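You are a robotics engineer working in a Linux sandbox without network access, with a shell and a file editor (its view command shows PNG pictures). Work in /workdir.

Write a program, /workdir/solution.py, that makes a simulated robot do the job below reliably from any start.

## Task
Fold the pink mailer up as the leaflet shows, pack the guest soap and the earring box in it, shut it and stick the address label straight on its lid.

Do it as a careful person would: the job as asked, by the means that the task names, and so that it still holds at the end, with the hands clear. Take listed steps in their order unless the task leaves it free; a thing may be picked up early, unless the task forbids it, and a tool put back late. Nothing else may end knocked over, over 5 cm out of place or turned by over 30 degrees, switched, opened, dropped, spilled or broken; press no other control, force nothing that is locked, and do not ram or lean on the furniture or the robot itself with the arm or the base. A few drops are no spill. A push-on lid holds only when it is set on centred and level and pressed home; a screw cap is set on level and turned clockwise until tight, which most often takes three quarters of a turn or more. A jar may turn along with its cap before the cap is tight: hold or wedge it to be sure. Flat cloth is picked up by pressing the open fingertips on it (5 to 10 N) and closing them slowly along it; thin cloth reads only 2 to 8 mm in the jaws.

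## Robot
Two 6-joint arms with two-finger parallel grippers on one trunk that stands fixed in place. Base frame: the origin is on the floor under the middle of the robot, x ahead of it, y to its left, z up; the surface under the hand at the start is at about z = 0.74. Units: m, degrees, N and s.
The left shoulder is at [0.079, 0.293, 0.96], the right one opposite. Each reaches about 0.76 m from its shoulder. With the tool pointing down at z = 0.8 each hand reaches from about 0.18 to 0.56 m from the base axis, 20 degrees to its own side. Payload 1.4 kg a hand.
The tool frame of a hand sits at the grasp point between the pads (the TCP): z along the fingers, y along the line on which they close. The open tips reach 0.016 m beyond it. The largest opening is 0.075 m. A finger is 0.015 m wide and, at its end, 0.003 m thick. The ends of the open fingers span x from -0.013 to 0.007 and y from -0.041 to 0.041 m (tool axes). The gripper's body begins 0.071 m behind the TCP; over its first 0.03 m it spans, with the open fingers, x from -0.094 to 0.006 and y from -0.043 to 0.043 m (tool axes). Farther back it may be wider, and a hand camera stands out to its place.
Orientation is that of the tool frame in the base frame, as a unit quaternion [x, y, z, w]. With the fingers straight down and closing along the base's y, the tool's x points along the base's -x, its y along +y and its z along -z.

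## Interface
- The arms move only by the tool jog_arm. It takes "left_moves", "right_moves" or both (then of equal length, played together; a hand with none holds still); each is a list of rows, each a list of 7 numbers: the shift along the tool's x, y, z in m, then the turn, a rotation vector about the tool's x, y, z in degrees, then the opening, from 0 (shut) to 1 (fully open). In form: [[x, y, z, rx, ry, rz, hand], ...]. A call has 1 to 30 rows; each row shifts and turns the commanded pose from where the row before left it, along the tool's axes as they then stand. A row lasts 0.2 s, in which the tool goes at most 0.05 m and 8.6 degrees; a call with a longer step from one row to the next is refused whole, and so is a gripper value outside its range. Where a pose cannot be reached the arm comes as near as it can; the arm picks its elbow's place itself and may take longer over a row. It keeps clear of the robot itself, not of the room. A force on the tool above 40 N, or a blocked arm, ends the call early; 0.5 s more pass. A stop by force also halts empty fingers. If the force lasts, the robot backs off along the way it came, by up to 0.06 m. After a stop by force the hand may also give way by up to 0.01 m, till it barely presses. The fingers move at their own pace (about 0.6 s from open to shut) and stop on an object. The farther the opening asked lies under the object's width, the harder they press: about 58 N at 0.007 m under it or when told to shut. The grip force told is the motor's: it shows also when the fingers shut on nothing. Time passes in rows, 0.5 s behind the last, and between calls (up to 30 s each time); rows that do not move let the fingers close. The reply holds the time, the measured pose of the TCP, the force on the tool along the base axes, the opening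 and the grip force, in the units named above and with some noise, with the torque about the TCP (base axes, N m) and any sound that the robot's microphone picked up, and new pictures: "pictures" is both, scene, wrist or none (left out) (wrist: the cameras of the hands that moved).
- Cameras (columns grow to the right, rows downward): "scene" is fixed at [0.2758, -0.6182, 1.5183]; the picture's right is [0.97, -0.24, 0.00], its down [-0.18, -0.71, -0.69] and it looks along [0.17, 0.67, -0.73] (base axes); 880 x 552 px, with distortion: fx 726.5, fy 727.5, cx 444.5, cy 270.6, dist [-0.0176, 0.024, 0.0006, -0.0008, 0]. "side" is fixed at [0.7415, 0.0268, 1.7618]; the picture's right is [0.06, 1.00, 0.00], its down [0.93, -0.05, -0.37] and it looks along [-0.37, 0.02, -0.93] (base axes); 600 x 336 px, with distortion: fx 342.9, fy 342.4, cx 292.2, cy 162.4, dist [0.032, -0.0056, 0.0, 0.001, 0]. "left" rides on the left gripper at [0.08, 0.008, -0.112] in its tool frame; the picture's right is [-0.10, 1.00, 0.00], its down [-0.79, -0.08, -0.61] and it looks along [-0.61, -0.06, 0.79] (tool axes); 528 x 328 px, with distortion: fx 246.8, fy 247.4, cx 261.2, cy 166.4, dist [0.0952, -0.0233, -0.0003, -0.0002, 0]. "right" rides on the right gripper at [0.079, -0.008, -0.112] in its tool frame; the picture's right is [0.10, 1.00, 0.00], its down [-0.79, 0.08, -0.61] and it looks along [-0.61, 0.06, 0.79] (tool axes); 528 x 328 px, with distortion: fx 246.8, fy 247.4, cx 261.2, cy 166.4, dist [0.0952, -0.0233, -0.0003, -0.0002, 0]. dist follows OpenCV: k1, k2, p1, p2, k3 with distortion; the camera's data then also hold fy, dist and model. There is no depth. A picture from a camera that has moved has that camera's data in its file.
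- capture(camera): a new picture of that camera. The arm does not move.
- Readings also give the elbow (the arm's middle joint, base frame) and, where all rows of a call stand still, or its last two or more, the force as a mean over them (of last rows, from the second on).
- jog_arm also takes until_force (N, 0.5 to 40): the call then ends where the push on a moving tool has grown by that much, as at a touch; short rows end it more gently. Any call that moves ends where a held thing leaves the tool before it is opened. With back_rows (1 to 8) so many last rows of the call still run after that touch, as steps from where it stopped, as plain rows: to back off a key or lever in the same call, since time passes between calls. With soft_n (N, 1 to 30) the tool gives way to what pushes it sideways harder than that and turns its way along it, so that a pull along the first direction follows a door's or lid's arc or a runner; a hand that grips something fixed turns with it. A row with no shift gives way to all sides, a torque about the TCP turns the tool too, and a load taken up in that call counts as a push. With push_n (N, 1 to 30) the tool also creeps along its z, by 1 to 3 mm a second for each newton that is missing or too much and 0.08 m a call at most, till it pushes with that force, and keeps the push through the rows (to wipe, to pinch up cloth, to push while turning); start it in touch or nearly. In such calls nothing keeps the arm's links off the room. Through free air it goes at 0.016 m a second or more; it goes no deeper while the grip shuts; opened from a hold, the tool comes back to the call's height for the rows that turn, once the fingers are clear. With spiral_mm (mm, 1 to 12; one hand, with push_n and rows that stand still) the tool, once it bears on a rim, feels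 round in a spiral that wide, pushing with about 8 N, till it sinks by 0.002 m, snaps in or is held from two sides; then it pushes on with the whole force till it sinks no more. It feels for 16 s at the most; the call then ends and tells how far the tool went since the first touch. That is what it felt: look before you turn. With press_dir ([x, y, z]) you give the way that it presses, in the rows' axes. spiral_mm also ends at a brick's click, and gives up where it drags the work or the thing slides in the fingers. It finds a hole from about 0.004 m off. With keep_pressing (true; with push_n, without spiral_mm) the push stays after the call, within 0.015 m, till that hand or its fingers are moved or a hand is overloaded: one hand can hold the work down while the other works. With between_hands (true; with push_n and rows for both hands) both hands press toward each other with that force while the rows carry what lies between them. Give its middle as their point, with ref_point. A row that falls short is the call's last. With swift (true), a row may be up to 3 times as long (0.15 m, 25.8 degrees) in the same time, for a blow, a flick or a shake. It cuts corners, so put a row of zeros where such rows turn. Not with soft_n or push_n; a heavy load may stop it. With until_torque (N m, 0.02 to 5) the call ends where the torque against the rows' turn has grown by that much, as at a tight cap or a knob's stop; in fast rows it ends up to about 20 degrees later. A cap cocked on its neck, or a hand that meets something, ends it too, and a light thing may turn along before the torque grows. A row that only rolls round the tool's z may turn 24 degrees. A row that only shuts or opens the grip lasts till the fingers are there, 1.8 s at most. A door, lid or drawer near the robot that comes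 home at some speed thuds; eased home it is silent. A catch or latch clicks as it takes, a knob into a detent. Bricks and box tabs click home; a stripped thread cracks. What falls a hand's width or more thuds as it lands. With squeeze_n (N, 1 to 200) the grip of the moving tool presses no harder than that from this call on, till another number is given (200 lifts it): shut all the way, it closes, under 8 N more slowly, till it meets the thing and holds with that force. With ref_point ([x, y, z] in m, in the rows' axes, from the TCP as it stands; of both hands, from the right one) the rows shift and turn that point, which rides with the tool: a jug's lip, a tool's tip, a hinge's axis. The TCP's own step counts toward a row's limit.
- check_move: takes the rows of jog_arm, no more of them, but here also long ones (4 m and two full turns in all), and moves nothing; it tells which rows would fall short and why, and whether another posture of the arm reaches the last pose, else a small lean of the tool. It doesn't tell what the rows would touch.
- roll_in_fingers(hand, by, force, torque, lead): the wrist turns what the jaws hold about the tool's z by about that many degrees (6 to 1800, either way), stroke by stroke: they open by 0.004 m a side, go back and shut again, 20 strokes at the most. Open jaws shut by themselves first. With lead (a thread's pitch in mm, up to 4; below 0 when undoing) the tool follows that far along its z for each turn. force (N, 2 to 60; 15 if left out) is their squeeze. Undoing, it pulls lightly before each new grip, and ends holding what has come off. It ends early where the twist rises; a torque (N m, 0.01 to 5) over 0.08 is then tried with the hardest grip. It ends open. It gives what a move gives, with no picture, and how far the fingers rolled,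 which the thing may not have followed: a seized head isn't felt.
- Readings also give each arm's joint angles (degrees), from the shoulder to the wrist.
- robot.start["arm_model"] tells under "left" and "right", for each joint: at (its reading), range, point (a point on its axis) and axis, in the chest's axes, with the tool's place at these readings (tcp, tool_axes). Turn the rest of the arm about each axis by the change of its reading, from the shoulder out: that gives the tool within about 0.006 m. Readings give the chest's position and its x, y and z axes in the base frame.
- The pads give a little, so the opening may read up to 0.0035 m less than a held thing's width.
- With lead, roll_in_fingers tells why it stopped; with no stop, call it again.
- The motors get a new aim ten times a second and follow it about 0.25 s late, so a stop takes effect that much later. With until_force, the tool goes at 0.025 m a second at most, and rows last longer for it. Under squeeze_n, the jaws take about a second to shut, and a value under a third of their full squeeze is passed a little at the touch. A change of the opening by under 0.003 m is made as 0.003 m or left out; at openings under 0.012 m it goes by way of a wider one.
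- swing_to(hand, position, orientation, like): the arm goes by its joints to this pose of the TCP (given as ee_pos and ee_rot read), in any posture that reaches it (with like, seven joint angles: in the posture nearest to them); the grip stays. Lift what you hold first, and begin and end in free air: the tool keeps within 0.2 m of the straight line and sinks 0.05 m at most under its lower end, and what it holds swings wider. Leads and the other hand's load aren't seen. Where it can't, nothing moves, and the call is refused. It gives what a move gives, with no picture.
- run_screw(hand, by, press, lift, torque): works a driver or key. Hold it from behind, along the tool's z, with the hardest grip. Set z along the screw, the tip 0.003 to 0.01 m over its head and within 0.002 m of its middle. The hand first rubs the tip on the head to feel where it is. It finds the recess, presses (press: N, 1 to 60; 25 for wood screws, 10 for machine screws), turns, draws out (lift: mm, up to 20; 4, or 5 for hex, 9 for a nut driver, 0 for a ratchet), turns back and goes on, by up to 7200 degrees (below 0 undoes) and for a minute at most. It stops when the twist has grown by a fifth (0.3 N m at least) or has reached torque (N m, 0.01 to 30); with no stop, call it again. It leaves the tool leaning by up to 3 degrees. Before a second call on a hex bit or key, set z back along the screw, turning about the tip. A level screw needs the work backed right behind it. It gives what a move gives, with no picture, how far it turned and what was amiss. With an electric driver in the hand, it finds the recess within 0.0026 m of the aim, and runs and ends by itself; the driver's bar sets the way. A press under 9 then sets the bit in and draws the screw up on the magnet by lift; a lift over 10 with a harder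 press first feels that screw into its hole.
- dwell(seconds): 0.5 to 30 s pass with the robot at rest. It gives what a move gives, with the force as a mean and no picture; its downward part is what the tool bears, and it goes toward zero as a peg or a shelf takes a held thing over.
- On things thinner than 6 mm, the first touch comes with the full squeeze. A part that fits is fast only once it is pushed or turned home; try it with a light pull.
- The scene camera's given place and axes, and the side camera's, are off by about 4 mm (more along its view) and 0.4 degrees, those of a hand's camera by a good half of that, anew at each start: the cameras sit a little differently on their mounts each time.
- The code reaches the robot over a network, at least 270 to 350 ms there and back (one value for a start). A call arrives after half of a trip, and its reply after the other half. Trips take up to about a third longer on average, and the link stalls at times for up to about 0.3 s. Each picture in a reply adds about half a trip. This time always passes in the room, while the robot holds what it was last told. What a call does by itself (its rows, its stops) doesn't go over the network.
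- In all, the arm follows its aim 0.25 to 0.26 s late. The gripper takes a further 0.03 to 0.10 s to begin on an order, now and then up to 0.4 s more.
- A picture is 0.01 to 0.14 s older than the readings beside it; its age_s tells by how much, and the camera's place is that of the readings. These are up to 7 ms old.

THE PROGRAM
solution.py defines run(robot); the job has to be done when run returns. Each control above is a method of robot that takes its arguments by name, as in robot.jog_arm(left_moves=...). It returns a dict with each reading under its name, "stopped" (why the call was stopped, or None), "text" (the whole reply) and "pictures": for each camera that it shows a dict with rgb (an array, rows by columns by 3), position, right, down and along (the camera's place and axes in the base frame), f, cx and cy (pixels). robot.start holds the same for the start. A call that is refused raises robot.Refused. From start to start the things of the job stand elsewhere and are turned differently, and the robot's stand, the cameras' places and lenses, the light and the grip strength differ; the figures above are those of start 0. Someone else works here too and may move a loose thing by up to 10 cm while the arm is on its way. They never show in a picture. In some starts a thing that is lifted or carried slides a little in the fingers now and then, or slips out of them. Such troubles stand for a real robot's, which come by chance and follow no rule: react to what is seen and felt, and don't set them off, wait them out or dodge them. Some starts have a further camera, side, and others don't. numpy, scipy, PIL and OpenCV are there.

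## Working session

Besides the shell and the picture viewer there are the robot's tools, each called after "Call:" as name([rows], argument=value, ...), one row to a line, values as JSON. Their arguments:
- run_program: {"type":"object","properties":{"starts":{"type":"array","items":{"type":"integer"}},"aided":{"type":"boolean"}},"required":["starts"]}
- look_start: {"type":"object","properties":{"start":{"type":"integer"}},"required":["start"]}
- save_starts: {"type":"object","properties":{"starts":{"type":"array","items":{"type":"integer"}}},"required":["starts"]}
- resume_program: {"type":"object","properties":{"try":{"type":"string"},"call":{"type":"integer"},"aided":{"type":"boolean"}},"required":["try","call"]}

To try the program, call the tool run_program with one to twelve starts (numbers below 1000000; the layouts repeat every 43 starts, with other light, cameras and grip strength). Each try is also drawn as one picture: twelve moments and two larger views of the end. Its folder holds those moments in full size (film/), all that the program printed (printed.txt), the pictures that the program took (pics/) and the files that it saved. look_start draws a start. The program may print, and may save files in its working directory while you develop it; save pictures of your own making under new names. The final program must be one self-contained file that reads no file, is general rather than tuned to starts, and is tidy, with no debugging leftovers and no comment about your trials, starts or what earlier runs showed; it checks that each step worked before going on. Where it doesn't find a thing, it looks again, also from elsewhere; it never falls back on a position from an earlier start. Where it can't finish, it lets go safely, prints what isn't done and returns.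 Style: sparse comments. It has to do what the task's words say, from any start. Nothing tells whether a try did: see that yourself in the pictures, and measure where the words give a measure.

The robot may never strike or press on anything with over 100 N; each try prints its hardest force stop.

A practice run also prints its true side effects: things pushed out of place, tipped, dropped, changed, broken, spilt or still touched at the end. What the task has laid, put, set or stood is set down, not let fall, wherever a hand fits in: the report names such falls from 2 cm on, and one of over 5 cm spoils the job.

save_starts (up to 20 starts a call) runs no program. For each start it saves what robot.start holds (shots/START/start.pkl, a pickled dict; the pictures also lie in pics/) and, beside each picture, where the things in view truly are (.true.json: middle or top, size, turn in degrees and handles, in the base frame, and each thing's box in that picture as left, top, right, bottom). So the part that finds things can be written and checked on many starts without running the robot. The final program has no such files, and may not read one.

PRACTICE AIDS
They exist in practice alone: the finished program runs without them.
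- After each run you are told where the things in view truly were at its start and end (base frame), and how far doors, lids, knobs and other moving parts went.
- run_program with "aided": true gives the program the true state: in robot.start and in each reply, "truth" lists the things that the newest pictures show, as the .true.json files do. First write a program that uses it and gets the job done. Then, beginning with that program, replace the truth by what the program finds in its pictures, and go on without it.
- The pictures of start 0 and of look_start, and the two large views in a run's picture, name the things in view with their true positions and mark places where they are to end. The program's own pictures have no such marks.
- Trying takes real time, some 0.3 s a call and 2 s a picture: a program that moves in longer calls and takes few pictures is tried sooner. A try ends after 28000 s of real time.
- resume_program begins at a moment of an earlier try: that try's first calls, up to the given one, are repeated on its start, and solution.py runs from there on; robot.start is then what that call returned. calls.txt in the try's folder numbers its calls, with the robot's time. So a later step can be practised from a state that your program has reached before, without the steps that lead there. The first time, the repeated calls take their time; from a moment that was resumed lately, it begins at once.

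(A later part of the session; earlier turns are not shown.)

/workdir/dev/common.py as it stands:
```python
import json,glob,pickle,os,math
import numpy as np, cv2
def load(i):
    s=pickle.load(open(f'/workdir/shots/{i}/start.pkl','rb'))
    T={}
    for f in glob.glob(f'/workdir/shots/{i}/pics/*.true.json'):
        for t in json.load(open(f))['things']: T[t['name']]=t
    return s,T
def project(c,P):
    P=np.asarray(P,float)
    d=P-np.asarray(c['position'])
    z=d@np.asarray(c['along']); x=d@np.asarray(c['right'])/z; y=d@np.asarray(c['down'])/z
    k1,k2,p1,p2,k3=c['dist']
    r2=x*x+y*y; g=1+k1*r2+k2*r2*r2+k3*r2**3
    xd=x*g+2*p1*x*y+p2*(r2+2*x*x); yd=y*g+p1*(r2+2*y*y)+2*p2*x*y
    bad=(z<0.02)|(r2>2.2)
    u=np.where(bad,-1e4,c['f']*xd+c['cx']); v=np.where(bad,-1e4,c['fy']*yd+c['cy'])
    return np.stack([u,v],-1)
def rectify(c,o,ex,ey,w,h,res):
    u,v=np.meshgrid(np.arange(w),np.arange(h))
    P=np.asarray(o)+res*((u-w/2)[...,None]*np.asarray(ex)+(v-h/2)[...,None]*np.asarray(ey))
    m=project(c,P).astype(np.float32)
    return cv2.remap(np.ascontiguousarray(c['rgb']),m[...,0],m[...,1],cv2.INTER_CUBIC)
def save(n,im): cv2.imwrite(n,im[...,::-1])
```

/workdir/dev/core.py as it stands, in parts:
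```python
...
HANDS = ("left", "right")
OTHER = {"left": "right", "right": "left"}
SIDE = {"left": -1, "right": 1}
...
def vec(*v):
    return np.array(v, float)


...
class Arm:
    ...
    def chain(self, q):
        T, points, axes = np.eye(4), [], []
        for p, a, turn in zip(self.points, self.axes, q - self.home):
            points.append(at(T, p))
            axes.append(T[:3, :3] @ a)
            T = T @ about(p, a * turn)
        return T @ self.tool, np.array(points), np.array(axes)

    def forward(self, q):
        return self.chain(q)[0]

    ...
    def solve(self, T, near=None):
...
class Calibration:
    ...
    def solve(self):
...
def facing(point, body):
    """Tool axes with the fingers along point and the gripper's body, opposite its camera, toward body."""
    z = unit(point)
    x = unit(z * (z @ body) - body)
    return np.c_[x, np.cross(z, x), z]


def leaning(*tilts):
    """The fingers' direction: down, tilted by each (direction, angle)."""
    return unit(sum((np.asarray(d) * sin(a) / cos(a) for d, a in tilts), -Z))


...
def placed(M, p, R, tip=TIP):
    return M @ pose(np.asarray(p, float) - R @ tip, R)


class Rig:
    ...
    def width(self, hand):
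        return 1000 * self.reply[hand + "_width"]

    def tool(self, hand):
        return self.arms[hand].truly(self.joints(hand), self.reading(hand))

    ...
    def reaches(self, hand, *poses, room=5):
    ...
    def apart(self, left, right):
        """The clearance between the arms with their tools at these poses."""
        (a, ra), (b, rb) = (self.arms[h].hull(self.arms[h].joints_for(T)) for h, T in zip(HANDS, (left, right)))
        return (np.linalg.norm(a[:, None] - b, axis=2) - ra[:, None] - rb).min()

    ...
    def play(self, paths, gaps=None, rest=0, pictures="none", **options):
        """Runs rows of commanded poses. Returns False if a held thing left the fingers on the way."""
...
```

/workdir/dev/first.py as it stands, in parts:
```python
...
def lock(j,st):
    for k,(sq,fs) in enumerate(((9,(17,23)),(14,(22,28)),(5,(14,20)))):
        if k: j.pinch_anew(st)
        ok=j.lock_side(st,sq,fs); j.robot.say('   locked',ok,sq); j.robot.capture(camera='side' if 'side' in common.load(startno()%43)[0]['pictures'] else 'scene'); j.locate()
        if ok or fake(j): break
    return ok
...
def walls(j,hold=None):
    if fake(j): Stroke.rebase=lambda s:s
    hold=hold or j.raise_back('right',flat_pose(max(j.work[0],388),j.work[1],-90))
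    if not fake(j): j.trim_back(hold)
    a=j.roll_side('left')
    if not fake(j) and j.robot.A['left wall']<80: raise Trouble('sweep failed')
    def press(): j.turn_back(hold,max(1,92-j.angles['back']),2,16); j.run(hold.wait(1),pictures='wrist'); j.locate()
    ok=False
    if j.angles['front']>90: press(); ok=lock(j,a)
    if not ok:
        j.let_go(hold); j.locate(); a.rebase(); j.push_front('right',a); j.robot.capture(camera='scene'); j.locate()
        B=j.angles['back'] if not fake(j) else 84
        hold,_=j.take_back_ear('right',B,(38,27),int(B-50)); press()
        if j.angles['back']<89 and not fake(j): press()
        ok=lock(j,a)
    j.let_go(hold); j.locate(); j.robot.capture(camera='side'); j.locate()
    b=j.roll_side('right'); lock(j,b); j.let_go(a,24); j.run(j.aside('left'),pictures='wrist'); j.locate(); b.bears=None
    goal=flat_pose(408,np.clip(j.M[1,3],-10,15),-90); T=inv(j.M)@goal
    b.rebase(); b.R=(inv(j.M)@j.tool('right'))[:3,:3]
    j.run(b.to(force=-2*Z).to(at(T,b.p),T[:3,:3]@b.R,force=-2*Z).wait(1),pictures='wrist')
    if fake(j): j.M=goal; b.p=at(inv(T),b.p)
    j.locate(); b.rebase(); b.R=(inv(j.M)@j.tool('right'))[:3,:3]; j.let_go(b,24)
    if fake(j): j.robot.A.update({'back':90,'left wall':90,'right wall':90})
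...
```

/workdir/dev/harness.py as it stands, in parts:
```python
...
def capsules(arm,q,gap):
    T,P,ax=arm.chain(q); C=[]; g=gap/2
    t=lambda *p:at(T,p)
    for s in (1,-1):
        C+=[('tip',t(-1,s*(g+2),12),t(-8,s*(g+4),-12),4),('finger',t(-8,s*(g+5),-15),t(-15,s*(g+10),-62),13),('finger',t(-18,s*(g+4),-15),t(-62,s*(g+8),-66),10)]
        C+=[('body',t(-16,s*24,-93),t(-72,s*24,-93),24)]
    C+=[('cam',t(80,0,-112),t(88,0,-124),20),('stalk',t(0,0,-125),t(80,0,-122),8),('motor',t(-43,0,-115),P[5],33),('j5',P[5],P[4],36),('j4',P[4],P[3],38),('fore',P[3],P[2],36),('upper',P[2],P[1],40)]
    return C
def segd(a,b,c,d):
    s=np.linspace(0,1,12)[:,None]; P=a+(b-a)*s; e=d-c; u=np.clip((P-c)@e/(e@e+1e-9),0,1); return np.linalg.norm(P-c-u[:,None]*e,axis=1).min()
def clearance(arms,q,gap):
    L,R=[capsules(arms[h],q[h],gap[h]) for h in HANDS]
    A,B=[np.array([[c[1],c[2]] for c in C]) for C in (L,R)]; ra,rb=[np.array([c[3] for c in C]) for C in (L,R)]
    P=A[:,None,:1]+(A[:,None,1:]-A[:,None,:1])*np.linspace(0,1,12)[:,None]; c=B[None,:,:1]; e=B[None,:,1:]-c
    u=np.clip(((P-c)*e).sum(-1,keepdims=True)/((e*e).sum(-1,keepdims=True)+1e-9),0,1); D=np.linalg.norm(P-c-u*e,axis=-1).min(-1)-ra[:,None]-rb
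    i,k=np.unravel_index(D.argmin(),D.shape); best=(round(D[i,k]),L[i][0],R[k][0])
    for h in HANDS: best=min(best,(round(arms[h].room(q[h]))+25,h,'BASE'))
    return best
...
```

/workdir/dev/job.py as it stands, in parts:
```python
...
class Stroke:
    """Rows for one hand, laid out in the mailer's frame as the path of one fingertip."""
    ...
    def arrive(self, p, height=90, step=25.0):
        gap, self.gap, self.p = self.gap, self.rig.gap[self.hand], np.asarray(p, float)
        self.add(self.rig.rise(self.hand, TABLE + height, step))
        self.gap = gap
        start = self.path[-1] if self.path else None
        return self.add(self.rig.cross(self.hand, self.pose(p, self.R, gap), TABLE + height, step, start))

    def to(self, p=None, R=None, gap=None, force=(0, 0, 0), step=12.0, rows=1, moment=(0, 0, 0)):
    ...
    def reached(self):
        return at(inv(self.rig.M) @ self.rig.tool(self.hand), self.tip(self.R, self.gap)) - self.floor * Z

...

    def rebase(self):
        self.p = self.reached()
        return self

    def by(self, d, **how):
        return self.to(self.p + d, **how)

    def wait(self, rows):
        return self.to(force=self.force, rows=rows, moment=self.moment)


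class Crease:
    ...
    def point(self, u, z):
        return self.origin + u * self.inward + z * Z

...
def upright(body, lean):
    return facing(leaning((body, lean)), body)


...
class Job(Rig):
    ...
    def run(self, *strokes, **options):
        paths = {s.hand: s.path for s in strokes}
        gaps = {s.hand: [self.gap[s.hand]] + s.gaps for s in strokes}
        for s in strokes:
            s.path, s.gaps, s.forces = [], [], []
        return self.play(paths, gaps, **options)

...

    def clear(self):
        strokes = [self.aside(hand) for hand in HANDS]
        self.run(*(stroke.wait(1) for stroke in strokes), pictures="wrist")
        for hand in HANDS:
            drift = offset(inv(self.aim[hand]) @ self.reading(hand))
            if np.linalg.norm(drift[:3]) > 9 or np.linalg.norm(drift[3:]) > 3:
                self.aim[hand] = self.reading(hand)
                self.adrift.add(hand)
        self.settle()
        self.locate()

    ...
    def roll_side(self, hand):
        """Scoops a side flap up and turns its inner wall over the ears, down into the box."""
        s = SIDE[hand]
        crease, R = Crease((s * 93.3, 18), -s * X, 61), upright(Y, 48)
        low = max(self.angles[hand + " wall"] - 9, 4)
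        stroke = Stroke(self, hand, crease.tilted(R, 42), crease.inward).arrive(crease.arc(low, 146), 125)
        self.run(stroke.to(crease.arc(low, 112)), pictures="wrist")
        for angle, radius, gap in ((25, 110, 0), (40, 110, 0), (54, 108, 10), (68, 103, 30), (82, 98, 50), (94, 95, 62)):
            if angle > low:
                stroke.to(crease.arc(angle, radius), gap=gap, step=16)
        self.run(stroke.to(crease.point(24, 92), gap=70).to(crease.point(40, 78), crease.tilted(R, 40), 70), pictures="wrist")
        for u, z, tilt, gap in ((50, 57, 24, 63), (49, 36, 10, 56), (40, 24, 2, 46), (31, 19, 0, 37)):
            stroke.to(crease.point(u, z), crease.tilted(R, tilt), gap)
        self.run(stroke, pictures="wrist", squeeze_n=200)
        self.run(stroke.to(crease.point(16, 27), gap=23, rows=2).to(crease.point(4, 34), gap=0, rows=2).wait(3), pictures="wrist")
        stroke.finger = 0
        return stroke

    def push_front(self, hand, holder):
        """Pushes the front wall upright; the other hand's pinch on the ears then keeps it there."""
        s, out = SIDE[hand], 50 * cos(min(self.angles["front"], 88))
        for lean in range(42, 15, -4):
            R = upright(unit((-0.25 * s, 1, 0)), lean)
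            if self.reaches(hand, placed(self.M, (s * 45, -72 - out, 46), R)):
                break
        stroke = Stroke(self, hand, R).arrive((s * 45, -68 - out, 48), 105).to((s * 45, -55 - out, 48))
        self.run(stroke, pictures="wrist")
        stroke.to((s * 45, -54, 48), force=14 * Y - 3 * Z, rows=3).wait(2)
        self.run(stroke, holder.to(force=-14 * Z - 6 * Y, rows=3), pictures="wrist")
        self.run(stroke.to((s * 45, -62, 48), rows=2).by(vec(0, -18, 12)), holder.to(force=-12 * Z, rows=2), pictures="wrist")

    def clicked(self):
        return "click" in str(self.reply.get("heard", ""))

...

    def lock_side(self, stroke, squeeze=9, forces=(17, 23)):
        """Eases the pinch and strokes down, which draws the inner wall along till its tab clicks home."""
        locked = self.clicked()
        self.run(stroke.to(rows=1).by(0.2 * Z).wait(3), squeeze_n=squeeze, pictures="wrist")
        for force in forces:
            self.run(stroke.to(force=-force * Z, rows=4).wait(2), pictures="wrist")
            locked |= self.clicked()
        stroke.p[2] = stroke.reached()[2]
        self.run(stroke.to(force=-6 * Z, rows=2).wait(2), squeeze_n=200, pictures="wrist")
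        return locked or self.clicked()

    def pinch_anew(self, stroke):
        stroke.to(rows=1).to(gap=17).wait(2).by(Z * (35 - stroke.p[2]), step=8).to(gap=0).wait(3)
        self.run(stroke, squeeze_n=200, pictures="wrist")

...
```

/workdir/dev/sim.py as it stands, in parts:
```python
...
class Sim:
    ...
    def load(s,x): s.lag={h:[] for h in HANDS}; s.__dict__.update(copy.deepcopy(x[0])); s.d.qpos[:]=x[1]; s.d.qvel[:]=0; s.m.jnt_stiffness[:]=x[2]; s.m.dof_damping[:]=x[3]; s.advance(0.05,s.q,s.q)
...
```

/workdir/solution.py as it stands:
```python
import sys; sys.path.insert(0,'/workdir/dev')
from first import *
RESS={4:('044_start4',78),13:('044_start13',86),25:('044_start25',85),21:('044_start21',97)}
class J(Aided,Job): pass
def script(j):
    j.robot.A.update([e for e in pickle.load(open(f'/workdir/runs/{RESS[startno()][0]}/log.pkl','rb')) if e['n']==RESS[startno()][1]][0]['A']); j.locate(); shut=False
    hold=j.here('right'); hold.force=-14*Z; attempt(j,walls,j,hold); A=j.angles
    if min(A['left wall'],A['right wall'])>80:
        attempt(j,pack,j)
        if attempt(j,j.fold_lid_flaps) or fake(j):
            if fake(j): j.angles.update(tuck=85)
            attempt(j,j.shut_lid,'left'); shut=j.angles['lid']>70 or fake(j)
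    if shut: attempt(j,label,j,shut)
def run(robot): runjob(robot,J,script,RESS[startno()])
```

Call:
resume_program(try="044_start4", call=78, aided=true)

```text
start 4: the program ran to its end; ended at 295 s after 12 calls; force stops 0; side effects: none; picture: runs/050_start4/film.png
truly, at the start (base frame, m): pink mailer middle [0.468, 0.057, 0.741], turned -105.0 degrees; guest soap middle [0.55, 0.389, 0.749], turned 145.0 degrees; pink mailer inside top [0.472, 0.056, 0.743], turned -105.0 degrees; earring box middle [0.404, 0.296, 0.749], turned -113.0 degrees; address label middle [0.543, -0.255, 0.815], turned -104.0 degrees; pink mailer left front ear middle [0.418, 0.186, 0.741], turned to -0.0 degrees (shut 90.0, open 0.0); pink mailer right front ear middle [0.362, -0.031, 0.741], turned to -0.0 degrees (shut 90.0, open 0.0); pink mailer front wall middle [0.389, 0.078, 0.741], turned to 0.0 degrees (shut 90.0, open 0.0); pink mailer left outer wall middle [0.499, 0.177, 0.741], turned to -0.0 degrees (shut 90.0, open 0.0); pink mailer left wall top middle [0.508, 0.21, 0.741], turned to -0.0 degrees (shut 90.0, open 0.0); pink mailer left inner wall middle [0.516, 0.242, 0.741], turned to -0.0 degrees (shut 90.0, open 0.0); pink mailer right inner wall middle [0.42, -0.127, 0.741], turned to -0.0 degrees (shut 90.0, open 0.0); pink mailer right wall top middle [0.429, -0.095, 0.741], turned to -0.0 degrees (shut 90.0, open 0.0); pink mailer right outer wall middle [0.437, -0.063, 0.741], turned to -0.0 degrees (shut 90.0, open 0.0); pink mailer left back ear middle [0.574, 0.146, 0.741], turned to 0.0 degrees (shut 90.0, open 0.0); pink mailer right back ear middle [0.518, -0.072, 0.741], turned to 0.0 degrees (shut 90.0, open 0.0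)
truly, at the end (base frame, m): pink mailer middle [0.438, 0.064, 0.776], turned -74.0 degrees; guest soap middle [0.55, 0.389, 0.749], turned 145.0 degrees; pink mailer inside top [0.442, 0.065, 0.775], turned -74.0 degrees; earring box middle [0.404, 0.296, 0.749], turned -113.0 degrees; address label middle [0.543, -0.255, 0.815], turned -104.0 degrees; pink mailer left wall top middle [0.436, 0.2, 0.814], turned to 39.4 degrees (shut 90.0, open 0.0); pink mailer left front ear middle [0.411, 0.15, 0.823], turned to 89.3 degrees (shut 90.0, open 0.0); pink mailer left inner wall middle [0.453, 0.177, 0.825], turned to 65.9 degrees (shut 90.0, open 0.0); pink mailer left outer wall middle [0.423, 0.177, 0.794], turned to 51.0 degrees (shut 90.0, open 0.0); pink mailer left back ear middle [0.477, 0.171, 0.764], turned to 83.4 degrees (shut 90.0, open 0.0); pink mailer right inner wall middle [0.518, -0.098, 0.812], turned to 0.5 degrees (shut 90.0, open 0.0); pink mailer right wall top middle [0.499, -0.074, 0.8], turned to 0.3 degrees (shut 90.0, open 0.0); pink mailer front wall middle [0.418, 0.059, 0.837], turned to 80.6 degrees (shut 90.0, open 0.0); pink mailer right front ear middle [0.459, -0.021, 0.823], turned to 94.9 degrees (shut 90.0, open 0.0); pink mailer right outer wall middle [0.48, -0.048, 0.788], turned to 30.0 degrees (shut 90.0, open 0.0); pink mailer left lid wing middle [0.553, 0.205, 0.742], turned to 0.0 degrees (shut 90.0, open 0.0)
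truly, parts that move: pink mailer left front ear turns from 90 (shut) to 0 (open) degrees: -0 at the start, -0 to 90.9 on the way, 89.3 at the end; pink mailer right front ear turns from 90 (shut) to 0 (open) degrees: -0 at the start, -0 to 95.3 on the way, 94.9 at the end; pink mailer front wall turns from 90 (shut) to 0 (open) degrees: 0 at the start, 0 to 82.7 on the way, 80.6 at the end; pink mailer left outer wall turns from 90 (shut) to 0 (open) degrees: -0 at the start, -0 to 90.5 on the way, 51 at the end; pink mailer left wall top turns from 90 (shut) to 0 (open) degrees: -0 at the start, -0 to 73 on the way, 39.4 at the end; pink mailer left inner wall turns from 90 (shut) to 0 (open) degrees: -0 at the start, -0 to 111.4 on the way, 65.9 at the end; pink mailer right inner wall turns from 90 (shut) to 0 (open) degrees: -0 at the start, -0 to 1.1 on the way, 0.5 at the end; pink mailer right wall top turns from 90 (shut) to 0 (open) degrees: -0 at the start, -0 to 1 on the way, 0.3 at the end
```

Call:
resume_program(try="044_start13", call=86, aided=true)

```text
start 13: the program ran to its end; ended at 303 s after 11 calls; force stops 1, the hardest at 40 N; side effects: none; picture: runs/051_start13/film.png
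truly, at the start (base frame, m): pink mailer middle [0.351, 0.052, 0.741], turned -112.0 degrees; guest soap middle [0.466, 0.409, 0.749], turned 110.0 degrees; pink mailer inside top [0.354, 0.051, 0.743], turned -112.0 degrees; earring box middle [0.607, 0.202, 0.749], turned 167.0 degrees; address label middle [0.523, -0.252, 0.815], turned -118.0 degrees; pink mailer left front ear middle [0.317, 0.186, 0.741], turned to -0.0 degrees (shut 90.0, open 0.0); pink mailer left outer wall middle [0.396, 0.167, 0.741], turned to -0.0 degrees (shut 90.0, open 0.0); pink mailer left wall top middle [0.409, 0.199, 0.741], turned to -0.0 degrees (shut 90.0, open 0.0); pink mailer left inner wall middle [0.421, 0.23, 0.741], turned to -0.0 degrees (shut 90.0, open 0.0); pink mailer front wall middle [0.275, 0.082, 0.741], turned to 0.0 degrees (shut 90.0, open 0.0); pink mailer left back ear middle [0.467, 0.127, 0.741], turned to 0.0 degrees (shut 90.0, open 0.0); pink mailer right front ear middle [0.234, -0.023, 0.741], turned to -0.0 degrees (shut 90.0, open 0.0); pink mailer right outer wall middle [0.305, -0.063, 0.741], turned to -0.0 degrees (shut 90.0, open 0.0); pink mailer right wall top middle [0.292, -0.095, 0.741], turned to -0.0 degrees (shut 90.0, open 0.0); pink mailer right inner wall middle [0.28, -0.125, 0.741], turned to -0.0 degrees (shut 90.0, open 0.0); pink mailer back wall middle [0.427, 0.022, 0.741], turned to -0.0 degrees (shut 90.0, open 0.0)
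truly, at the end (base frame, m): pink mailer middle [0.407, 0.062, 0.772], turned -77.0 degrees; guest soap middle [0.466, 0.409, 0.749], turned 110.0 degrees; pink mailer inside top [0.411, 0.063, 0.771], turned -77.0 degrees; earring box middle [0.607, 0.202, 0.749], turned 167.0 degrees; address label middle [0.523, -0.252, 0.815], turned -118.0 degrees; pink mailer left wall top middle [0.407, 0.197, 0.813], turned to 35.9 degrees (shut 90.0, open 0.0); pink mailer left front ear middle [0.379, 0.148, 0.82], turned to 86.9 degrees (shut 90.0, open 0.0); pink mailer left inner wall middle [0.422, 0.172, 0.825], turned to 69.9 degrees (shut 90.0, open 0.0); pink mailer left outer wall middle [0.396, 0.174, 0.792], turned to 51.3 degrees (shut 90.0, open 0.0); pink mailer left back ear middle [0.452, 0.167, 0.767], turned to 84.6 degrees (shut 90.0, open 0.0); pink mailer right inner wall middle [0.477, -0.104, 0.812], turned to 0.5 degrees (shut 90.0, open 0.0); pink mailer right wall top middle [0.461, -0.079, 0.798], turned to 0.3 degrees (shut 90.0, open 0.0); pink mailer right front ear middle [0.42, -0.026, 0.82], turned to 94.8 degrees (shut 90.0, open 0.0); pink mailer front wall middle [0.38, 0.055, 0.831], turned to 79.2 degrees (shut 90.0, open 0.0); pink mailer right outer wall middle [0.444, -0.053, 0.785], turned to 30.4 degrees (shut 90.0, open 0.0); pink mailer left lid wing middle [0.531, 0.198, 0.754], turned to -0.0 degrees (shut 90.0, open 0.0)
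truly, parts that move: pink mailer left front ear turns from 90 (shut) to 0 (open) degrees: -0 at the start, -52.4 to 172 on the way, 86.9 at the end; pink mailer left outer wall turns from 90 (shut) to 0 (open) degrees: -0 at the start, -0 to 90.4 on the way, 51.3 at the end; pink mailer left wall top turns from 90 (shut) to 0 (open) degrees: -0 at the start, -0 to 68.6 on the way, 35.9 at the end; pink mailer left inner wall turns from 90 (shut) to 0 (open) degrees: -0 at the start, -0 to 118.8 on the way, 69.9 at the end; pink mailer front wall turns from 90 (shut) to 0 (open) degrees: 0 at the start, 0 to 154.4 on the way, 79.2 at the end; pink mailer left back ear turns from 90 (shut) to 0 (open) degrees: 0 at the start, 0 to 172 on the way, 84.6 at the end; pink mailer right front ear turns from 90 (shut) to 0 (open) degrees: -0 at the start, -52.4 to 172 on the way, 94.8 at the end; pink mailer right outer wall turns from 90 (shut) to 0 (open) degrees: -0 at the start, -0 to 75 on the way, 30.4 at the end
```

```bash
cd /workdir; ls -l --time-style=full-iso runs/050_start4/log.pkl runs/051_start13/log.pkl | cut -c30-; cut -c1-260 runs/050_start4/log.txt; cut -c1-260 runs/051_start13/log.txt
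```

```text
169 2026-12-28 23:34:46.693676888 +0000 runs/050_start4/log.pkl
389 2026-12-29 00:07:09.305682570 +0000 runs/051_start13/log.pkl
79 260s trim_back:363 r[91.1 25.8 40.1] F[ 2 -4 11] w2.0 M(-1,-5,-1) B=86 F=78 LI=1 LT=1 L=0 RBE=90 RFE=95 RI=1 RT=1 RW=34 RWg=0
80 265s roll_side:396 l[-195.3   22.    49.7] F[0 0 2] w0.0 M(-1,-5,-1) B=86 LI=1 LT=1 LW=34 L=0 RBE=90 RFE=95 RI=1 RT=1 RW=34 RWg=0
81 269s roll_side:400 l[-81.2  24.6  63.4] F[-2 -3  4] w69.8 M(-1,-6,-1) LBE=92 LFE=91 LI=14 LT=54 LW=90 LWg=0 RBE=90 RFE=95 RT=1 RW=34 RWg=0
82 278s roll_side:403 l[-75.7  29.8  28.8] F[-1 -1  3] w37.3 M(0,-6,-1) B=86 LBE=93 LFE=90 LI=74 LT=73 LW=88 RBE=90 RFE=95 RT=1 RW=34 RWg=0
83 281s roll_side:404 l[-88.4  22.3  35. ] F[ 4  4 -8] w8.8 M(1,-9,2,t1) LBE=90 LFE=90 LI=111 LT=69 LW=90 LWg=0 RBE=94 RFE=95 RT=1 RW=34 RWg=0
84 284s let_go:444 r[ 89.   10.5 112. ] F[ 0  1 -2] w30.1 M(-1,-11,0,t1) B=86 LBE=90 LFE=90 LI=111 LT=69 LW=90 LWg=0 L=0 RBE=92 RFE=95 RWg=0
85 287s push_front:416 r[ 44.3 -69.1  48.8] F[ 3 -4  2] w0.0 M(-3,-3,0,t2) B=85 F=81 LBE=90 LFE=90 LI=111 LT=69 LW=90 LWg=0 RBE=92 RFE=95 RW=34
86 288s push_front:418 l[-91.7  30.3  35.9] F[-2  0 -1] w8.5 r[ 43.7 -64.3  49.5] F[ 3 -5  1] w0.0 M(-5,-1,1,t2) B=85 F=83 LBE=90 LFE=90 LI=111 LT=69 LW=90 LWg=0 RBE=92 RFE=95 RW=34 !! left hand out of reach: row 1 (row 1: the arm would meet the other arm; sho
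TROUBLE walls row 1 (row 1: the arm would meet the other arm; short by 0.011 m and 2.0 degrees)row 1 (row 1: the arm would meet the other arm; short by 0.012 m and 2.0 degrees) ['walls:51', 'push_front:418', 'run:164', 'play:565']
87 292s clear:190 l[-207.9  -41.9  137. ] F[ 0 -5 -2] w75.0 r[207.  -27.3 142.8] F[ 0  0 -1] w74.8 M(-40,13,17,t43) F=81 LBE=83 LFE=89 LI=66 LT=39 LW=51 LWg=0 RFE=95 RI=0 RT=0 RW=30
88 294s settle:573 l[-206.6  -42.9  140. ] F[0 4 1] w75.0 r[207.  -27.3 142.8] F[ 0  0 -2] w74.8 M(-40,13,17,t43) F=81 LBE=83 LFE=89 LI=66 LT=39 LW=51 LWg=0 RFE=95 RI=0 RT=0 RW=30
89 295s settle:573 l[-206.1  -42.8  140. ] F[0 3 0] w75.0 r[207.6 -28.1 141.9] F[ 2 -4 -1] w74.8 M(-40,13,17,t43) F=81 LBE=83 LFE=89 LI=66 LT=39 LW=51 LWg=0 RFE=95 RI=0 RT=0 RW=30
90 295s attempt:10 M(-2,-4,-1,t43) F=81 LBE=83 LFE=89 LI=66 LT=39 LW=51 LWg=0 RFE=95 RI=0 RT=0 RW=30
wall 315
87 271s trim_back:363 r[95.1 25.2 39. ] F[-1 -2 11] w2.1 M(7,-15,-2) B=87 F=77 LI=1 LT=1 L=0 RBE=90 RFE=95 RI=1 RT=1 RW=34 RWg=0
88 276s roll_side:396 l[-197.9   19.2   52.5] F[-1  0  3] w0.0 M(7,-15,-2) B=87 LI=1 LT=1 LW=34 L=0 RBE=90 RFE=95 RI=1 RT=1 RW=34 RWg=0
89 280s roll_side:400 l[-82.9  24.6  65.3] F[-2 -1  5] w69.7 M(7,-15,-2) LBE=90 LFE=91 LI=19 LT=47 LW=90 LWg=0 RBE=90 RFE=95 RT=1 RW=34 RWg=0
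90 288s roll_side:403 l[-74.2  28.2  31. ] F[ 1 -1  3] w37.4 M(7,-15,-2) LBE=90 LFE=89 LI=78 LT=69 LW=88 RBE=90 RFE=95 RI=1 RT=1 RW=34 RWg=0
91 290s roll_side:404 l[-87.   22.   37.1] F[ 4  5 -7] w8.7 M(9,-18,0,t1) LBE=90 LFE=90 LI=114 LT=66 LW=90 LWg=0 RBE=92 RFE=95 RT=1 RW=34 RWg=0
92 294s let_go:444 r[ 92.6   8.4 112.6] F[ 1  1 -2] w30.1 M(6,-21,-1,t1) B=87 LBE=90 LFE=90 LI=119 LT=61 LW=90 LWg=0 RBE=92 RFE=95 RT=1 RWg=0
93 296s push_front:416 r[ 46.4 -68.4  51.1] F[ 2 -3  1] w0.0 M(4,-14,-2,t1) B=87 F=79 LBE=90 LFE=90 LI=119 LT=61 LW=90 LWg=0 RBE=92 RFE=95 RW=34 !! right hand out of reac: row 8 (row 8: the arm would meet the other arm; short by 0.003 m and 0.0 degrees)
TROUBLE walls row 8 (row 8: the arm would meet the other arm; short by 0.003 m and 0.0 degrees) ['walls:51', 'push_front:416', 'run:164', 'play:565']
94 300s clear:190 l[-205.8  -47.   141.8] F[ 0 -3  0] w75.0 r[206.9 -20.8 140.5] F[ 1 -2 -2] w75.0 M(-31,13,16,t37) F=79 LBE=85 LFE=87 LI=70 LT=36 LW=51 LWg=-0 RFE=95 RI=0 RT=0 RW=30
95 301s settle:573 l[-205.1  -46.5  142. ] F[-1 -4 -2] w75.0 r[206.8 -20.7 140.5] F[ 2 -1 -2] w75.0 M(-31,13,16,t37) F=79 LBE=85 LFE=87 LI=70 LT=36 LW=51 LWg=-0 RFE=95 RI=0 RT=0 RW=30
96 302s settle:573 l[-205.1  -46.5  142.2] F[ 0 -3  0] w75.0 r[207.5 -22.6 140.6] F[-1  2  0] w75.0 M(-31,13,16,t37) F=79 LBE=85 LFE=87 LI=70 LT=36 LW=51 LWg=-0 RFE=95 RI=0 RT=0 RW=30
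97 302s attempt:10 M(3,-16,-2,t37) F=79 LBE=85 LFE=87 LI=70 LT=36 LW=51 LWg=-0 RFE=95 RI=0 RT=0 RW=30
wall 271
```

```bash
cd /workdir; cat > /tmp/near.py <<'E'
import sys,pickle,glob; sys.path.insert(0,'/workdir/dev')
from harness import *
from job import *
def arms_of(run):
    S=pickle.load(open(run+'/states.pkl','rb')); return S
for d in sorted(glob.glob('/workdir/runs/0[2-5]*_start*')):
    try: L=pickle.load(open(d+'/log.pkl','rb')); S=pickle.load(open(d+'/states.pkl','rb'))
    except Exception: continue
    try: arms=pickle.loads(S[max(S)])['arms']
    except Exception as e: continue
    rows=[]
    for e in L:
        if 'left_joint angles' not in e: continue
        q={h:np.array(e[h+'_joint angles'])[Arm.JOINTS] for h in HANDS}; gap={h:1000*e[h+'_width'] for h in HANDS}
        msg=' '.join(str(v) for k,v in e.items() if 'out of reach' in k)
        A,B=[capsules(arms[h],q[h],gap[h]) for h in HANDS]
        c=sorted((round(segd(a[1],a[2],b[1],b[2])-a[3]-b[3]),a[0],b[0]) for a in A for b in B)[:2] if 'other arm' in msg or clearance(arms,q,gap)[0]<30 else None
        if c and ('other arm' in msg or c[0][0]<30): print(d[-11:],e['n'],e['tag'],c,'MEET' if 'other arm' in msg else '')
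E
python /tmp/near.py 2>&1 | tail -70
```

```text
023_start33 48 flick:175 [(30, 'j4', 'fore'), (32, 'j5', 'fore')] MEET
023_start33 49 flick:178 [(30, 'j4', 'fore'), (32, 'j5', 'fore')] MEET
023_start33 50 flick:181 [(30, 'j4', 'fore'), (32, 'j5', 'fore')] MEET
023_start33 65 flick:178 [(27, 'body', 'finger'), (40, 'finger', 'finger')] 
023_start33 69 flick:178 [(25, 'body', 'finger'), (39, 'finger', 'finger')] 
023_start33 73 flick:178 [(29, 'body', 'finger'), (43, 'finger', 'finger')] 
023_start38 28 fold_front:211 [(35, 'j4', 'fore'), (35, 'j4', 'j4')] MEET
023_start38 29 flick:171 [(32, 'body', 'body'), (34, 'j4', 'fore')] MEET
023_start38 30 flick:175 [(32, 'body', 'body'), (34, 'j4', 'fore')] MEET
023_start38 31 flick:178 [(32, 'body', 'body'), (34, 'j4', 'fore')] MEET
023_start38 32 flick:181 [(32, 'body', 'body'), (33, 'j4', 'j4')] MEET
023_start38 33 flick:171 [(32, 'body', 'body'), (33, 'j4', 'j4')] MEET
023_start38 34 flick:175 [(32, 'body', 'body'), (33, 'j4', 'j4')] MEET
023_start38 35 flick:178 [(32, 'body', 'body'), (33, 'j4', 'j4')] MEET
023_start38 36 flick:181 [(32, 'body', 'body'), (34, 'j4', 'fore')] MEET
023_start38 37 flick:171 [(32, 'body', 'body'), (34, 'j4', 'fore')] MEET
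023_start38 38 flick:175 [(32, 'body', 'body'), (34, 'j4', 'fore')] MEET
023_start38 39 flick:178 [(32, 'body', 'body'), (34, 'j4', 'fore')] MEET
023_start38 40 flick:181 [(32, 'body', 'body'), (34, 'j4', 'fore')] MEET
023_start38 41 flick:171 [(32, 'body', 'body'), (34, 'j4', 'fore')] MEET
023_start38 42 flick:175 [(32, 'body', 'body'), (34, 'j4', 'fore')] MEET
023_start38 43 flick:178 [(32, 'body', 'body'), (34, 'j4', 'fore')] MEET
023_start38 44 flick:181 [(32, 'body', 'body'), (34, 'j4', 'fore')] MEET
024_start20 45 flick:188 [(26, 'finger', 'body'), (39, 'finger', 'finger')] 
024_start20 49 flick:188 [(28, 'finger', 'body'), (41, 'finger', 'finger')] 
025_start18 61 fold_front:257 [(26, 'finger', 'finger'), (26, 'tip', 'finger')] 
025_start18 62 fold_front:257 [(23, 'finger', 'finger'), (24, 'finger', 'finger')] 
025_start18 63 fold_front:262 [(26, 'finger', 'finger'), (28, 'finger', 'finger')] 
/025_start4 73 fold_back_ear:232 [(29, 'finger', 'finger'), (30, 'body', 'body')] 
/025_start4 78 fold_back_ear:232 [(28, 'finger', 'finger'), (29, 'body', 'body')] 
/025_start4 83 fold_back_ear:232 [(28, 'finger', 'finger'), (29, 'body', 'body')] 
/025_start4 91 fold_back_ear:232 [(28, 'finger', 'body'), (38, 'body', 'body')] 
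/025_start4 96 fold_back_ear:232 [(26, 'finger', 'body'), (33, 'finger', 'finger')] 
030_start38 20 script:41 [(26, 'finger', 'tip'), (29, 'finger', 'tip')] 
030_start38 21 script:42 [(24, 'finger', 'tip'), (28, 'finger', 'tip')] 
041_start20 59 fold_front_ear:315 [(26, 'body', 'body'), (35, 'body', 'finger')] 
041_start20 60 fold_front_ear:315 [(26, 'body', 'body'), (34, 'body', 'finger')] 
041_start63 58 fold_front_ear:315 [(28, 'body', 'body'), (37, 'body', 'finger')] 
041_start63 59 fold_front_ear:315 [(28, 'body', 'body'), (37, 'body', 'finger')] 
/043_start1 60 fold_front_ear:327 [(19, 'body', 'body'), (26, 'body', 'body')] 
/043_start1 61 fold_front_ear:327 [(19, 'body', 'body'), (26, 'body', 'body')] 
043_start20 53 fold_front_ear:327 [(24, 'body', 'body'), (33, 'body', 'finger')] 
043_start20 54 fold_front_ear:327 [(24, 'body', 'body'), (33, 'body', 'finger')] 
043_start25 54 fold_front_ear:327 [(29, 'body', 'body'), (37, 'body', 'finger')] 
043_start25 55 fold_front_ear:327 [(29, 'body', 'body'), (37, 'body', 'finger')] 
044_start13 93 lock_side:408 [(28, 'j4', 'j4'), (30, 'j4', 'j5')] 
044_start13 94 lock_side:408 [(24, 'j4', 'j4'), (26, 'j4', 'j5')] 
044_start13 100 lock_side:408 [(27, 'j4', 'j4'), (29, 'j4', 'j5')] 
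044_start18 112 lock_side:408 [(20, 'j4', 'body'), (22, 'j5', 'body')] 
044_start18 118 lock_side:408 [(21, 'j4', 'body'), (23, 'j5', 'body')] 
044_start21 105 lock_side:408 [(22, 'j4', 'body'), (24, 'j5', 'body')] 
044_start21 111 lock_side:408 [(23, 'j4', 'body'), (25, 'j5', 'body')] 
044_start25 57 fold_front_ear:336 [(29, 'body', 'body'), (34, 'finger', 'body')] 
044_start25 58 fold_front_ear:336 [(29, 'body', 'body'), (34, 'finger', 'body')] 
044_start25 63 fold_front_ear:336 [(28, 'body', 'body'), (35, 'body', 'finger')] 
044_start25 64 fold_front_ear:336 [(28, 'body', 'body'), (35, 'body', 'finger')] 
044_start25 92 lock_side:408 [(21, 'j4', 'j4'), (23, 'j4', 'j5')] 
044_start25 93 lock_side:408 [(21, 'j4', 'j4'), (23, 'j4', 'j5')] 
044_start36 70 fold_front_ear:336 [(24, 'body', 'body'), (29, 'finger', 'body')] 
044_start36 71 fold_front_ear:336 [(24, 'body', 'body'), (29, 'finger', 'body')] 
044_start36 76 fold_front_ear:336 [(27, 'body', 'body'), (32, 'body', 'finger')] 
044_start36 77 fold_front_ear:336 [(27, 'body', 'body'), (32, 'body', 'finger')] 
044_start36 104 lock_side:408 [(25, 'j4', 'j4'), (27, 'j4', 'j5')] 
044_start36 105 lock_side:408 [(18, 'j4', 'j4'), (20, 'j4', 'j5')] 
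044_start36 111 lock_side:408 [(20, 'j4', 'j4'), (22, 'j4', 'j5')] 
/044_start4 86 lock_side:408 [(19, 'j4', 'j4'), (21, 'j4', 'j5')] 
/044_start4 92 lock_side:408 [(21, 'j4', 'j4'), (23, 'j4', 'j5')] 
/050_start4 85 push_front:416 [(28, 'j4', 'j4'), (30, 'j4', 'j5')] 
/050_start4 86 push_front:418 [(28, 'j4', 'j4'), (30, 'j4', 'j5')] MEET
051_start13 93 push_front:416 [(29, 'j4', 'j4'), (31, 'j4', 'j5')] MEET
```

```bash
cd /workdir; cat > /tmp/p.py <<'E'
import sys,pickle,glob; sys.path.insert(0,'/workdir/dev')
from harness import *
from job import *
for d,n in (('050_start4',85),('049_start4',87),('051_start13',93)):
    L=pickle.load(open(f'/workdir/runs/{d}/log.pkl','rb')); S=pickle.loads(pickle.load(open(f'/workdir/runs/{d}/states.pkl','rb'))[n]); arms=S['arms']
    e=[e for e in L if e['n']==n][0]
    for h in HANDS:
        q=np.array(e[h+'_joint angles'])[Arm.JOINTS]; T,P,ax=arms[h].chain(q); print(d,h,q,'tcp',T[:3,3],'z',T[:3,2]*10,'P',P[2:].round().tolist())
    qa={h:arms[h].solve(S['aim'][h]) for h in HANDS}; print('aim',clearance(arms,qa,{h:0 for h in HANDS}))
E
python /tmp/p.py
```

```text
050_start4 left [ 31.9  29.3 130.1 -21.7 111.3  19.8] tcp [440.2 118.2 780.8] z [ 7.2 -0.2 -6.9] P [[187.0, 221.0, 1190.0], [308.0, 146.0, 982.0], [375.0, 104.0, 954.0], [376.0, 119.0, 903.0]]
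050_start4 right [ 46.2  31.4 106.2  26.  101.5  31.6] tcp [344.3 -19.2 802.6] z [ 3.4  0.6 -9.4] P [[169.0, -186.0, 1185.0], [314.0, -35.0, 1045.0], [355.0, 7.0, 985.0], [341.0, -18.0, 941.0]]
aim (30, 'j4', 'j4')
049_start4 left [ 30.6  34.7 127.2 -25.2 109.7  18.6] tcp [455.9 115.6 763. ] z [ 7.3 -0.4 -6.9] P [[207.0, 213.0, 1177.0], [321.0, 145.0, 963.0], [390.0, 105.0, 936.0], [391.0, 118.0, 885.0]]
049_start4 right [ 51.4  25.5 124.6  -2.5 115.9  32.7] tcp [351.1 -18.  798.4] z [ 6.4  1.  -7.6] P [[143.0, -196.0, 1198.0], [252.0, -60.0, 1016.0], [298.0, -2.0, 975.0], [300.0, -25.0, 927.0]]
aim (33, 'right', 'BASE')
051_start13 left [ 35.1  24.5 138.7 -25.1 111.6  22. ] tcp [400.7 116.5 781.5] z [ 7.2 -0.6 -6.9] P [[166.0, 225.0, 1201.0], [271.0, 152.0, 983.0], [335.0, 106.0, 955.0], [337.0, 121.0, 904.0]]
051_start13 right [ 48.6  29.5 110.3  30.9 101.3  37.2] tcp [302.  -35.4 796.9] z [ 2.5 -0.1 -9.7] P [[159.0, -188.0, 1190.0], [294.0, -35.0, 1042.0], [328.0, 4.0, 975.0], [311.0, -26.0, 935.0]]
aim (28, 'j4', 'j4')
```

```bash
cd /workdir
python - <<'E'
s=open('dev/job.py').read()
old=s[s.index("        for lean in range(42, 15, -4):"):s.index("    def clicked")]
new='''        stances = [facing(leaning((-s * X, lean), (Y, tilt)), -s * X) for lean in (28, 36, 20) for tilt in (24, 18)]
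        R = self.roomiest(hand, stances, [(s * 55, -68 - out, 48), (s * 55, -35, 48)])
        stroke = Stroke(self, hand, R).arrive((s * 55, -70 - out, 48), 105).to((s * 55, -57 - out, 48))
        self.run(stroke, pictures="wrist")
        stroke.to((s * 55, -56, 48), force=14 * Y - 3 * Z, rows=3).wait(2)
        self.run(stroke, holder.to(force=-10 * Z - 6 * Y, rows=3), pictures="wrist")
        self.run(stroke.to((s * 55, -64, 48), rows=2).by(vec(0, -18, 12)), holder.to(force=-6 * Z, rows=2), pictures="wrist")

    def roomiest(self, hand, stances, points):
        """The first tool axes that reach the points well clear of the other arm, or else the clearest."""
        def room(R):
            poses = [placed(self.M, p, R) for p in points]
            if not self.reaches(hand, *poses):
                return -np.inf
            other = self.arms[OTHER[hand]]
            held = other.forward(other.solve(self.aim[OTHER[hand]]) + other.error)
            return min(50, *(self.apart(*(T, held)[::-SIDE[hand]]) for T in poses))
        return max(stances, key=room)

'''
s=s.replace(old,new)
s=s.replace('''.to(crease.point(4, 34), gap=0, rows=2).wait(3), pictures="wrist")
        stroke.finger = 0
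''','''.to(crease.point(6, 30), gap=0, rows=2).wait(3), pictures="wrist")
        stroke.finger = 0
        stroke.p = stroke.reached() * (1, 1, 0) + stroke.p * Z
''')
s=s.replace("Z * (35 - stroke.p[2])","Z * (32 - stroke.p[2])")
open('dev/job.py','w').write(s)
s=open('dev/harness.py').read()
s=s.replace("i,k=np.unravel_index(D.argmin(),D.shape)","lk=np.array([c[0] in('j4','j5','fore','motor') for c in L]); D=D-10*(lk[:,None]&lk)\n    i,k=np.unravel_index(D.argmin(),D.shape)")
open('dev/harness.py','w').write(s)
E
sed -i 's/warn=32/warn=40/' dev/harness.py; export OMP_NUM_THREADS=1; python dev/dry.py 4 13 2>&1 | tail -40; cat dev/dry.py; cut -c1-60 runs/zz/log.txt 2>/dev/null| sed -n 1,3p
```

```text
call 115 clearance (39, 'j4', 'body', 0)
call 168 clearance (24, 'finger', 'body', 7)
call 169 clearance (31, 'finger', 'body', 0)
call 170 clearance (37, 'finger', 'body', 0)
call 171 clearance (25, 'tip', 'body', 0)
call 172 clearance (31, 'finger', 'tip', 1)
call 173 clearance (36, 'finger', 'tip', 0)
call 176 clearance (37, 'body', 'finger', 24)
call 177 clearance (38, 'body', 'finger', 0)
4 calls 178 sim time 291
call 99 clearance (36, 'left', 'BASE', 3)
call 108 clearance (32, 'right', 'BASE', 3)
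call 183 clearance (39, 'j4', 'body', 27)
call 184 clearance (17, 'j4', 'body', 3)
13 calls 186 sim time 296
import sys,os; sys.path.insert(0,'/workdir/dev'); sys.path.insert(0,'/workdir')
import solution, harness
for n in sys.argv[1:]:
    os.makedirs(f'/tmp/d_start{n}',exist_ok=True); os.chdir(f'/tmp/d_start{n}')
    f=harness.Fake(int(n),getattr(solution,'RESS',{}).get(int(n))); solution.run(f); print(n,'calls',f.n,'sim time',round(f.r['clock']))
1 3s clear:190 l[-208.7  -37.7  142.4] F[0 0 0] w75.0 r[208.
2 7s fold_back_ear:243 l[-44.2  80.2   5.8] F[ 0  0 20] w-1.
3 10s catch:212 r[107.   76.2   3.4] F[ 0  0 10] w74.9 M(0,0
```

```bash
cd /workdir; python - <<'E'
s=open('dev/job.py').read()
s=s.replace('''        self.run(stroke.to(crease.point(16, 27), gap=23, rows=2).to(crease.point(6, 30), gap=0, rows=2).wait(3), pictures="wrist")
''','''        stroke.to(crease.point(17, 31), gap=25, rows=2).wait(1).to(crease.point(6, 30), gap=0, rows=2).wait(1)
        self.run(stroke.to(force=-4 * Z).wait(1), pictures="wrist")
''')
s=s.replace('''    def clear(self):
''','''    def clear(self):
        holding = {hand: self.width(hand) + 22 for hand in HANDS if self.gap[hand] < self.width(hand) - 1.5}
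        if holding:
            self.play({}, holding, rest=2)
''')
open('dev/job.py','w').write(s)
E
export OMP_NUM_THREADS=1; python dev/dry.py 4 2>&1 | tail -3; sed -n 1,40p /tmp/d_start4/log.txt | cut -c1-150
```

```text
call 178 clearance (37, 'body', 'finger', 24)
call 179 clearance (38, 'body', 'finger', 0)
4 calls 181 sim time 296
79 4s roll_side:399 l[-197.9   21.7   51.2] F[ 0 -2 -1] w0.0 
80 9s roll_side:403 l[-82.7  21.7  58.6] F[ 0 -2 -1] w70.0 
81 12s roll_side:406 l[-80.8  21.7  23.1] F[ 0 -2 -1] w37.0 
82 14s roll_side:408 l[-90.2  13.   26.3] F[ 0 -2 -1] w0.0 
83 17s let_go:458 r[ 91.4   5.8 112.1] F[ 1 -3 18] w30.0 
84 22s push_front:419 r[ 50.1 -68.1  50.2] F[ 1 -3 18] w0.0 
85 24s push_front:421 l[-101.5  -27.2    4.6] F[ 0 -2 -1] w0.0 r[ 51.2 -18.2  72.9] F[ 1 -3 18] w0.0 
86 26s push_front:422 l[-94.6  -0.1  22.8] F[ 0 -2 -1] w0.0 r[ 50.1 -83.   62.2] F[ 1 -3 18] w0.0 
87 26s walls:51 
88 31s take_back_ear:351 r[88.5 34.7 45. ] F[ 1 -3 18] w0.0 
89 32s press:47 r[100.5   7.   25.3] F[ 1 -3 18] w0.0 
90 35s lock_side:444 l[-90.2  12.9  34.3] F[ 0 -2 -1] w0.0 
91 37s lock_side:446 l[-103.3  -25.4    4.3] F[ 0 -2 -1] w0.0 
92 39s lock_side:446 l[-108.5  -39.8   -4.7] F[ 0 -2 -1] w0.0 
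93 41s lock_side:449 l[-94.6  -0.2 -14.7] F[ 0 -2 -1] w0.0 
   locked False 9
94 41s lock:28 
95 44s let_go:458 r[ 88.5  17.9 119.7] F[ 1 -3 18] w30.0 
96 44s walls:56 
97 47s roll_side:399 r[197.4  21.7  52.3] F[ 1 -3 18] w0.0 
98 51s roll_side:403 r[82.7 21.7 58.6] F[ 1 -3 18] w70.0 
99 55s roll_side:406 r[80.8 21.7 23.1] F[ 1 -3 18] w37.0 
100 58s roll_side:408 r[90.7 14.2 26.9] F[ 1 -3 18] w0.0 
101 60s lock_side:444 r[90.8 14.  34.3] F[ 1 -3 18] w0.0 
102 62s lock_side:446 r[106.3 -18.9   6.2] F[ 1 -3 18] w0.0 
103 64s lock_side:446 r[112.4 -31.3  -2.4] F[ 1 -3 18] w0.0 
104 66s lock_side:449 r[ 96.    2.7 -11.8] F[ 1 -3 18] w0.0 
   locked False 9
105 66s lock:28 
106 69s let_go:458 l[-90.2  -3.1  71.3] F[ 0 -2 -1] w24.0 
107 72s walls:57 l[-204.6  -45.3  141.2] F[ 0 -2 -1] w75.0 
108 74s walls:60 r[102.5  -7.3  -4.6] F[ 1 -3 18] w0.0 
109 77s let_go:458 r[90.6 -1.7 73.1] F[ 1 -3 18] w24.0 
110 80s clear:193 l[-206.4  -36.4  140.9] F[ 0 -2 -1] w75.0 r[206.4 -36.4 140.9] F[ 1 -3 18] w75.0 
111 80s attempt:10 
   pack guest soap -34 32
112 84s carry_thing:540 l[-369.1  151.     8.9] F[ 0 -2 -1] w45.0 
113 87s carry_thing:541 l[-369.1  151.     8.9] F[ 0 -2 -1] w45.0 
114 92s carry_thing:547 l[-36.   10.7  83.9] F[ 0 -2 -1] w45.0 
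115 95s carry_thing:548 l[-37.4   7.7   9.8] F[ 0 -2 -1] w45.0 
```

```bash
cd /workdir; python - <<'E'
s=open('dev/job.py').read()
s=s.replace('''            self.run(stroke.to(force=-force * Z, rows=4).wait(2), pictures="wrist")
            locked |= self.clicked()
        stroke.p[2] = stroke.reached()[2]
        self.run(stroke.to(force=-6 * Z, rows=2).wait(2), squeeze_n=200, pictures="wrist")
''','''            self.run(stroke.by(-6 * Z, force=-force * Z, rows=4).wait(2), pictures="wrist")
            locked |= self.clicked()
        self.run(stroke.rebase(True).to(force=-8 * Z, rows=2).wait(2), squeeze_n=200, pictures="wrist")
''')
s=s.replace("forces=(17, 23)","forces=(14, 19)")
s=s.replace('''    def rebase(self):
        self.p = self.reached()
''','''    def rebase(self, turned=False):
        self.R = self.rig.M[:3, :3].T @ self.rig.tool(self.hand)[:3, :3] if turned else self.R
        self.p = self.reached()
''')
s=s.replace('''.by(Z * (32 - stroke.p[2]), step=8).to(gap=0).wait(3)''','''.to((stroke.p[0], 18, 31), upright(Y, 44), step=8).wait(1).to(gap=0).wait(3)''')
open('dev/job.py','w').write(s)
s=open('dev/first.py').read()
s=s.replace("Stroke.rebase=lambda s:s","Stroke.rebase=lambda s,t=0:s").replace("((9,(17,23)),(14,(22,28)),(5,(14,20)))","((9,(14,19)),(14,(20,25)),(5,(10,16)))")
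open('dev/first.py','w').write(s)
E
export OMP_NUM_THREADS=1; python dev/dry.py 4 2>&1 | tail -2; sed -n 11,18p /tmp/d_start4/log.txt | cut -c1-150
```

```text
call 179 clearance (38, 'body', 'finger', 0)
4 calls 181 sim time 296
89 32s press:47 r[100.5   7.   25.3] F[ 1 -3 18] w0.0 
90 35s lock_side:445 l[-90.2  12.9  34.3] F[ 0 -2 -1] w0.0 
91 37s lock_side:447 l[-100.9  -18.3    3.2] F[ 0 -2 -1] w0.0 
92 39s lock_side:447 l[-105.   -30.2  -10.5] F[ 0 -2 -1] w0.0 
93 41s lock_side:449 l[-96.1  -4.6   7.5] F[ 0 -2 -1] w0.0 
   locked False 9
94 41s lock:28 
95 44s let_go:458 r[ 88.5  17.9 119.7] F[ 1 -3 18] w30.0 
```

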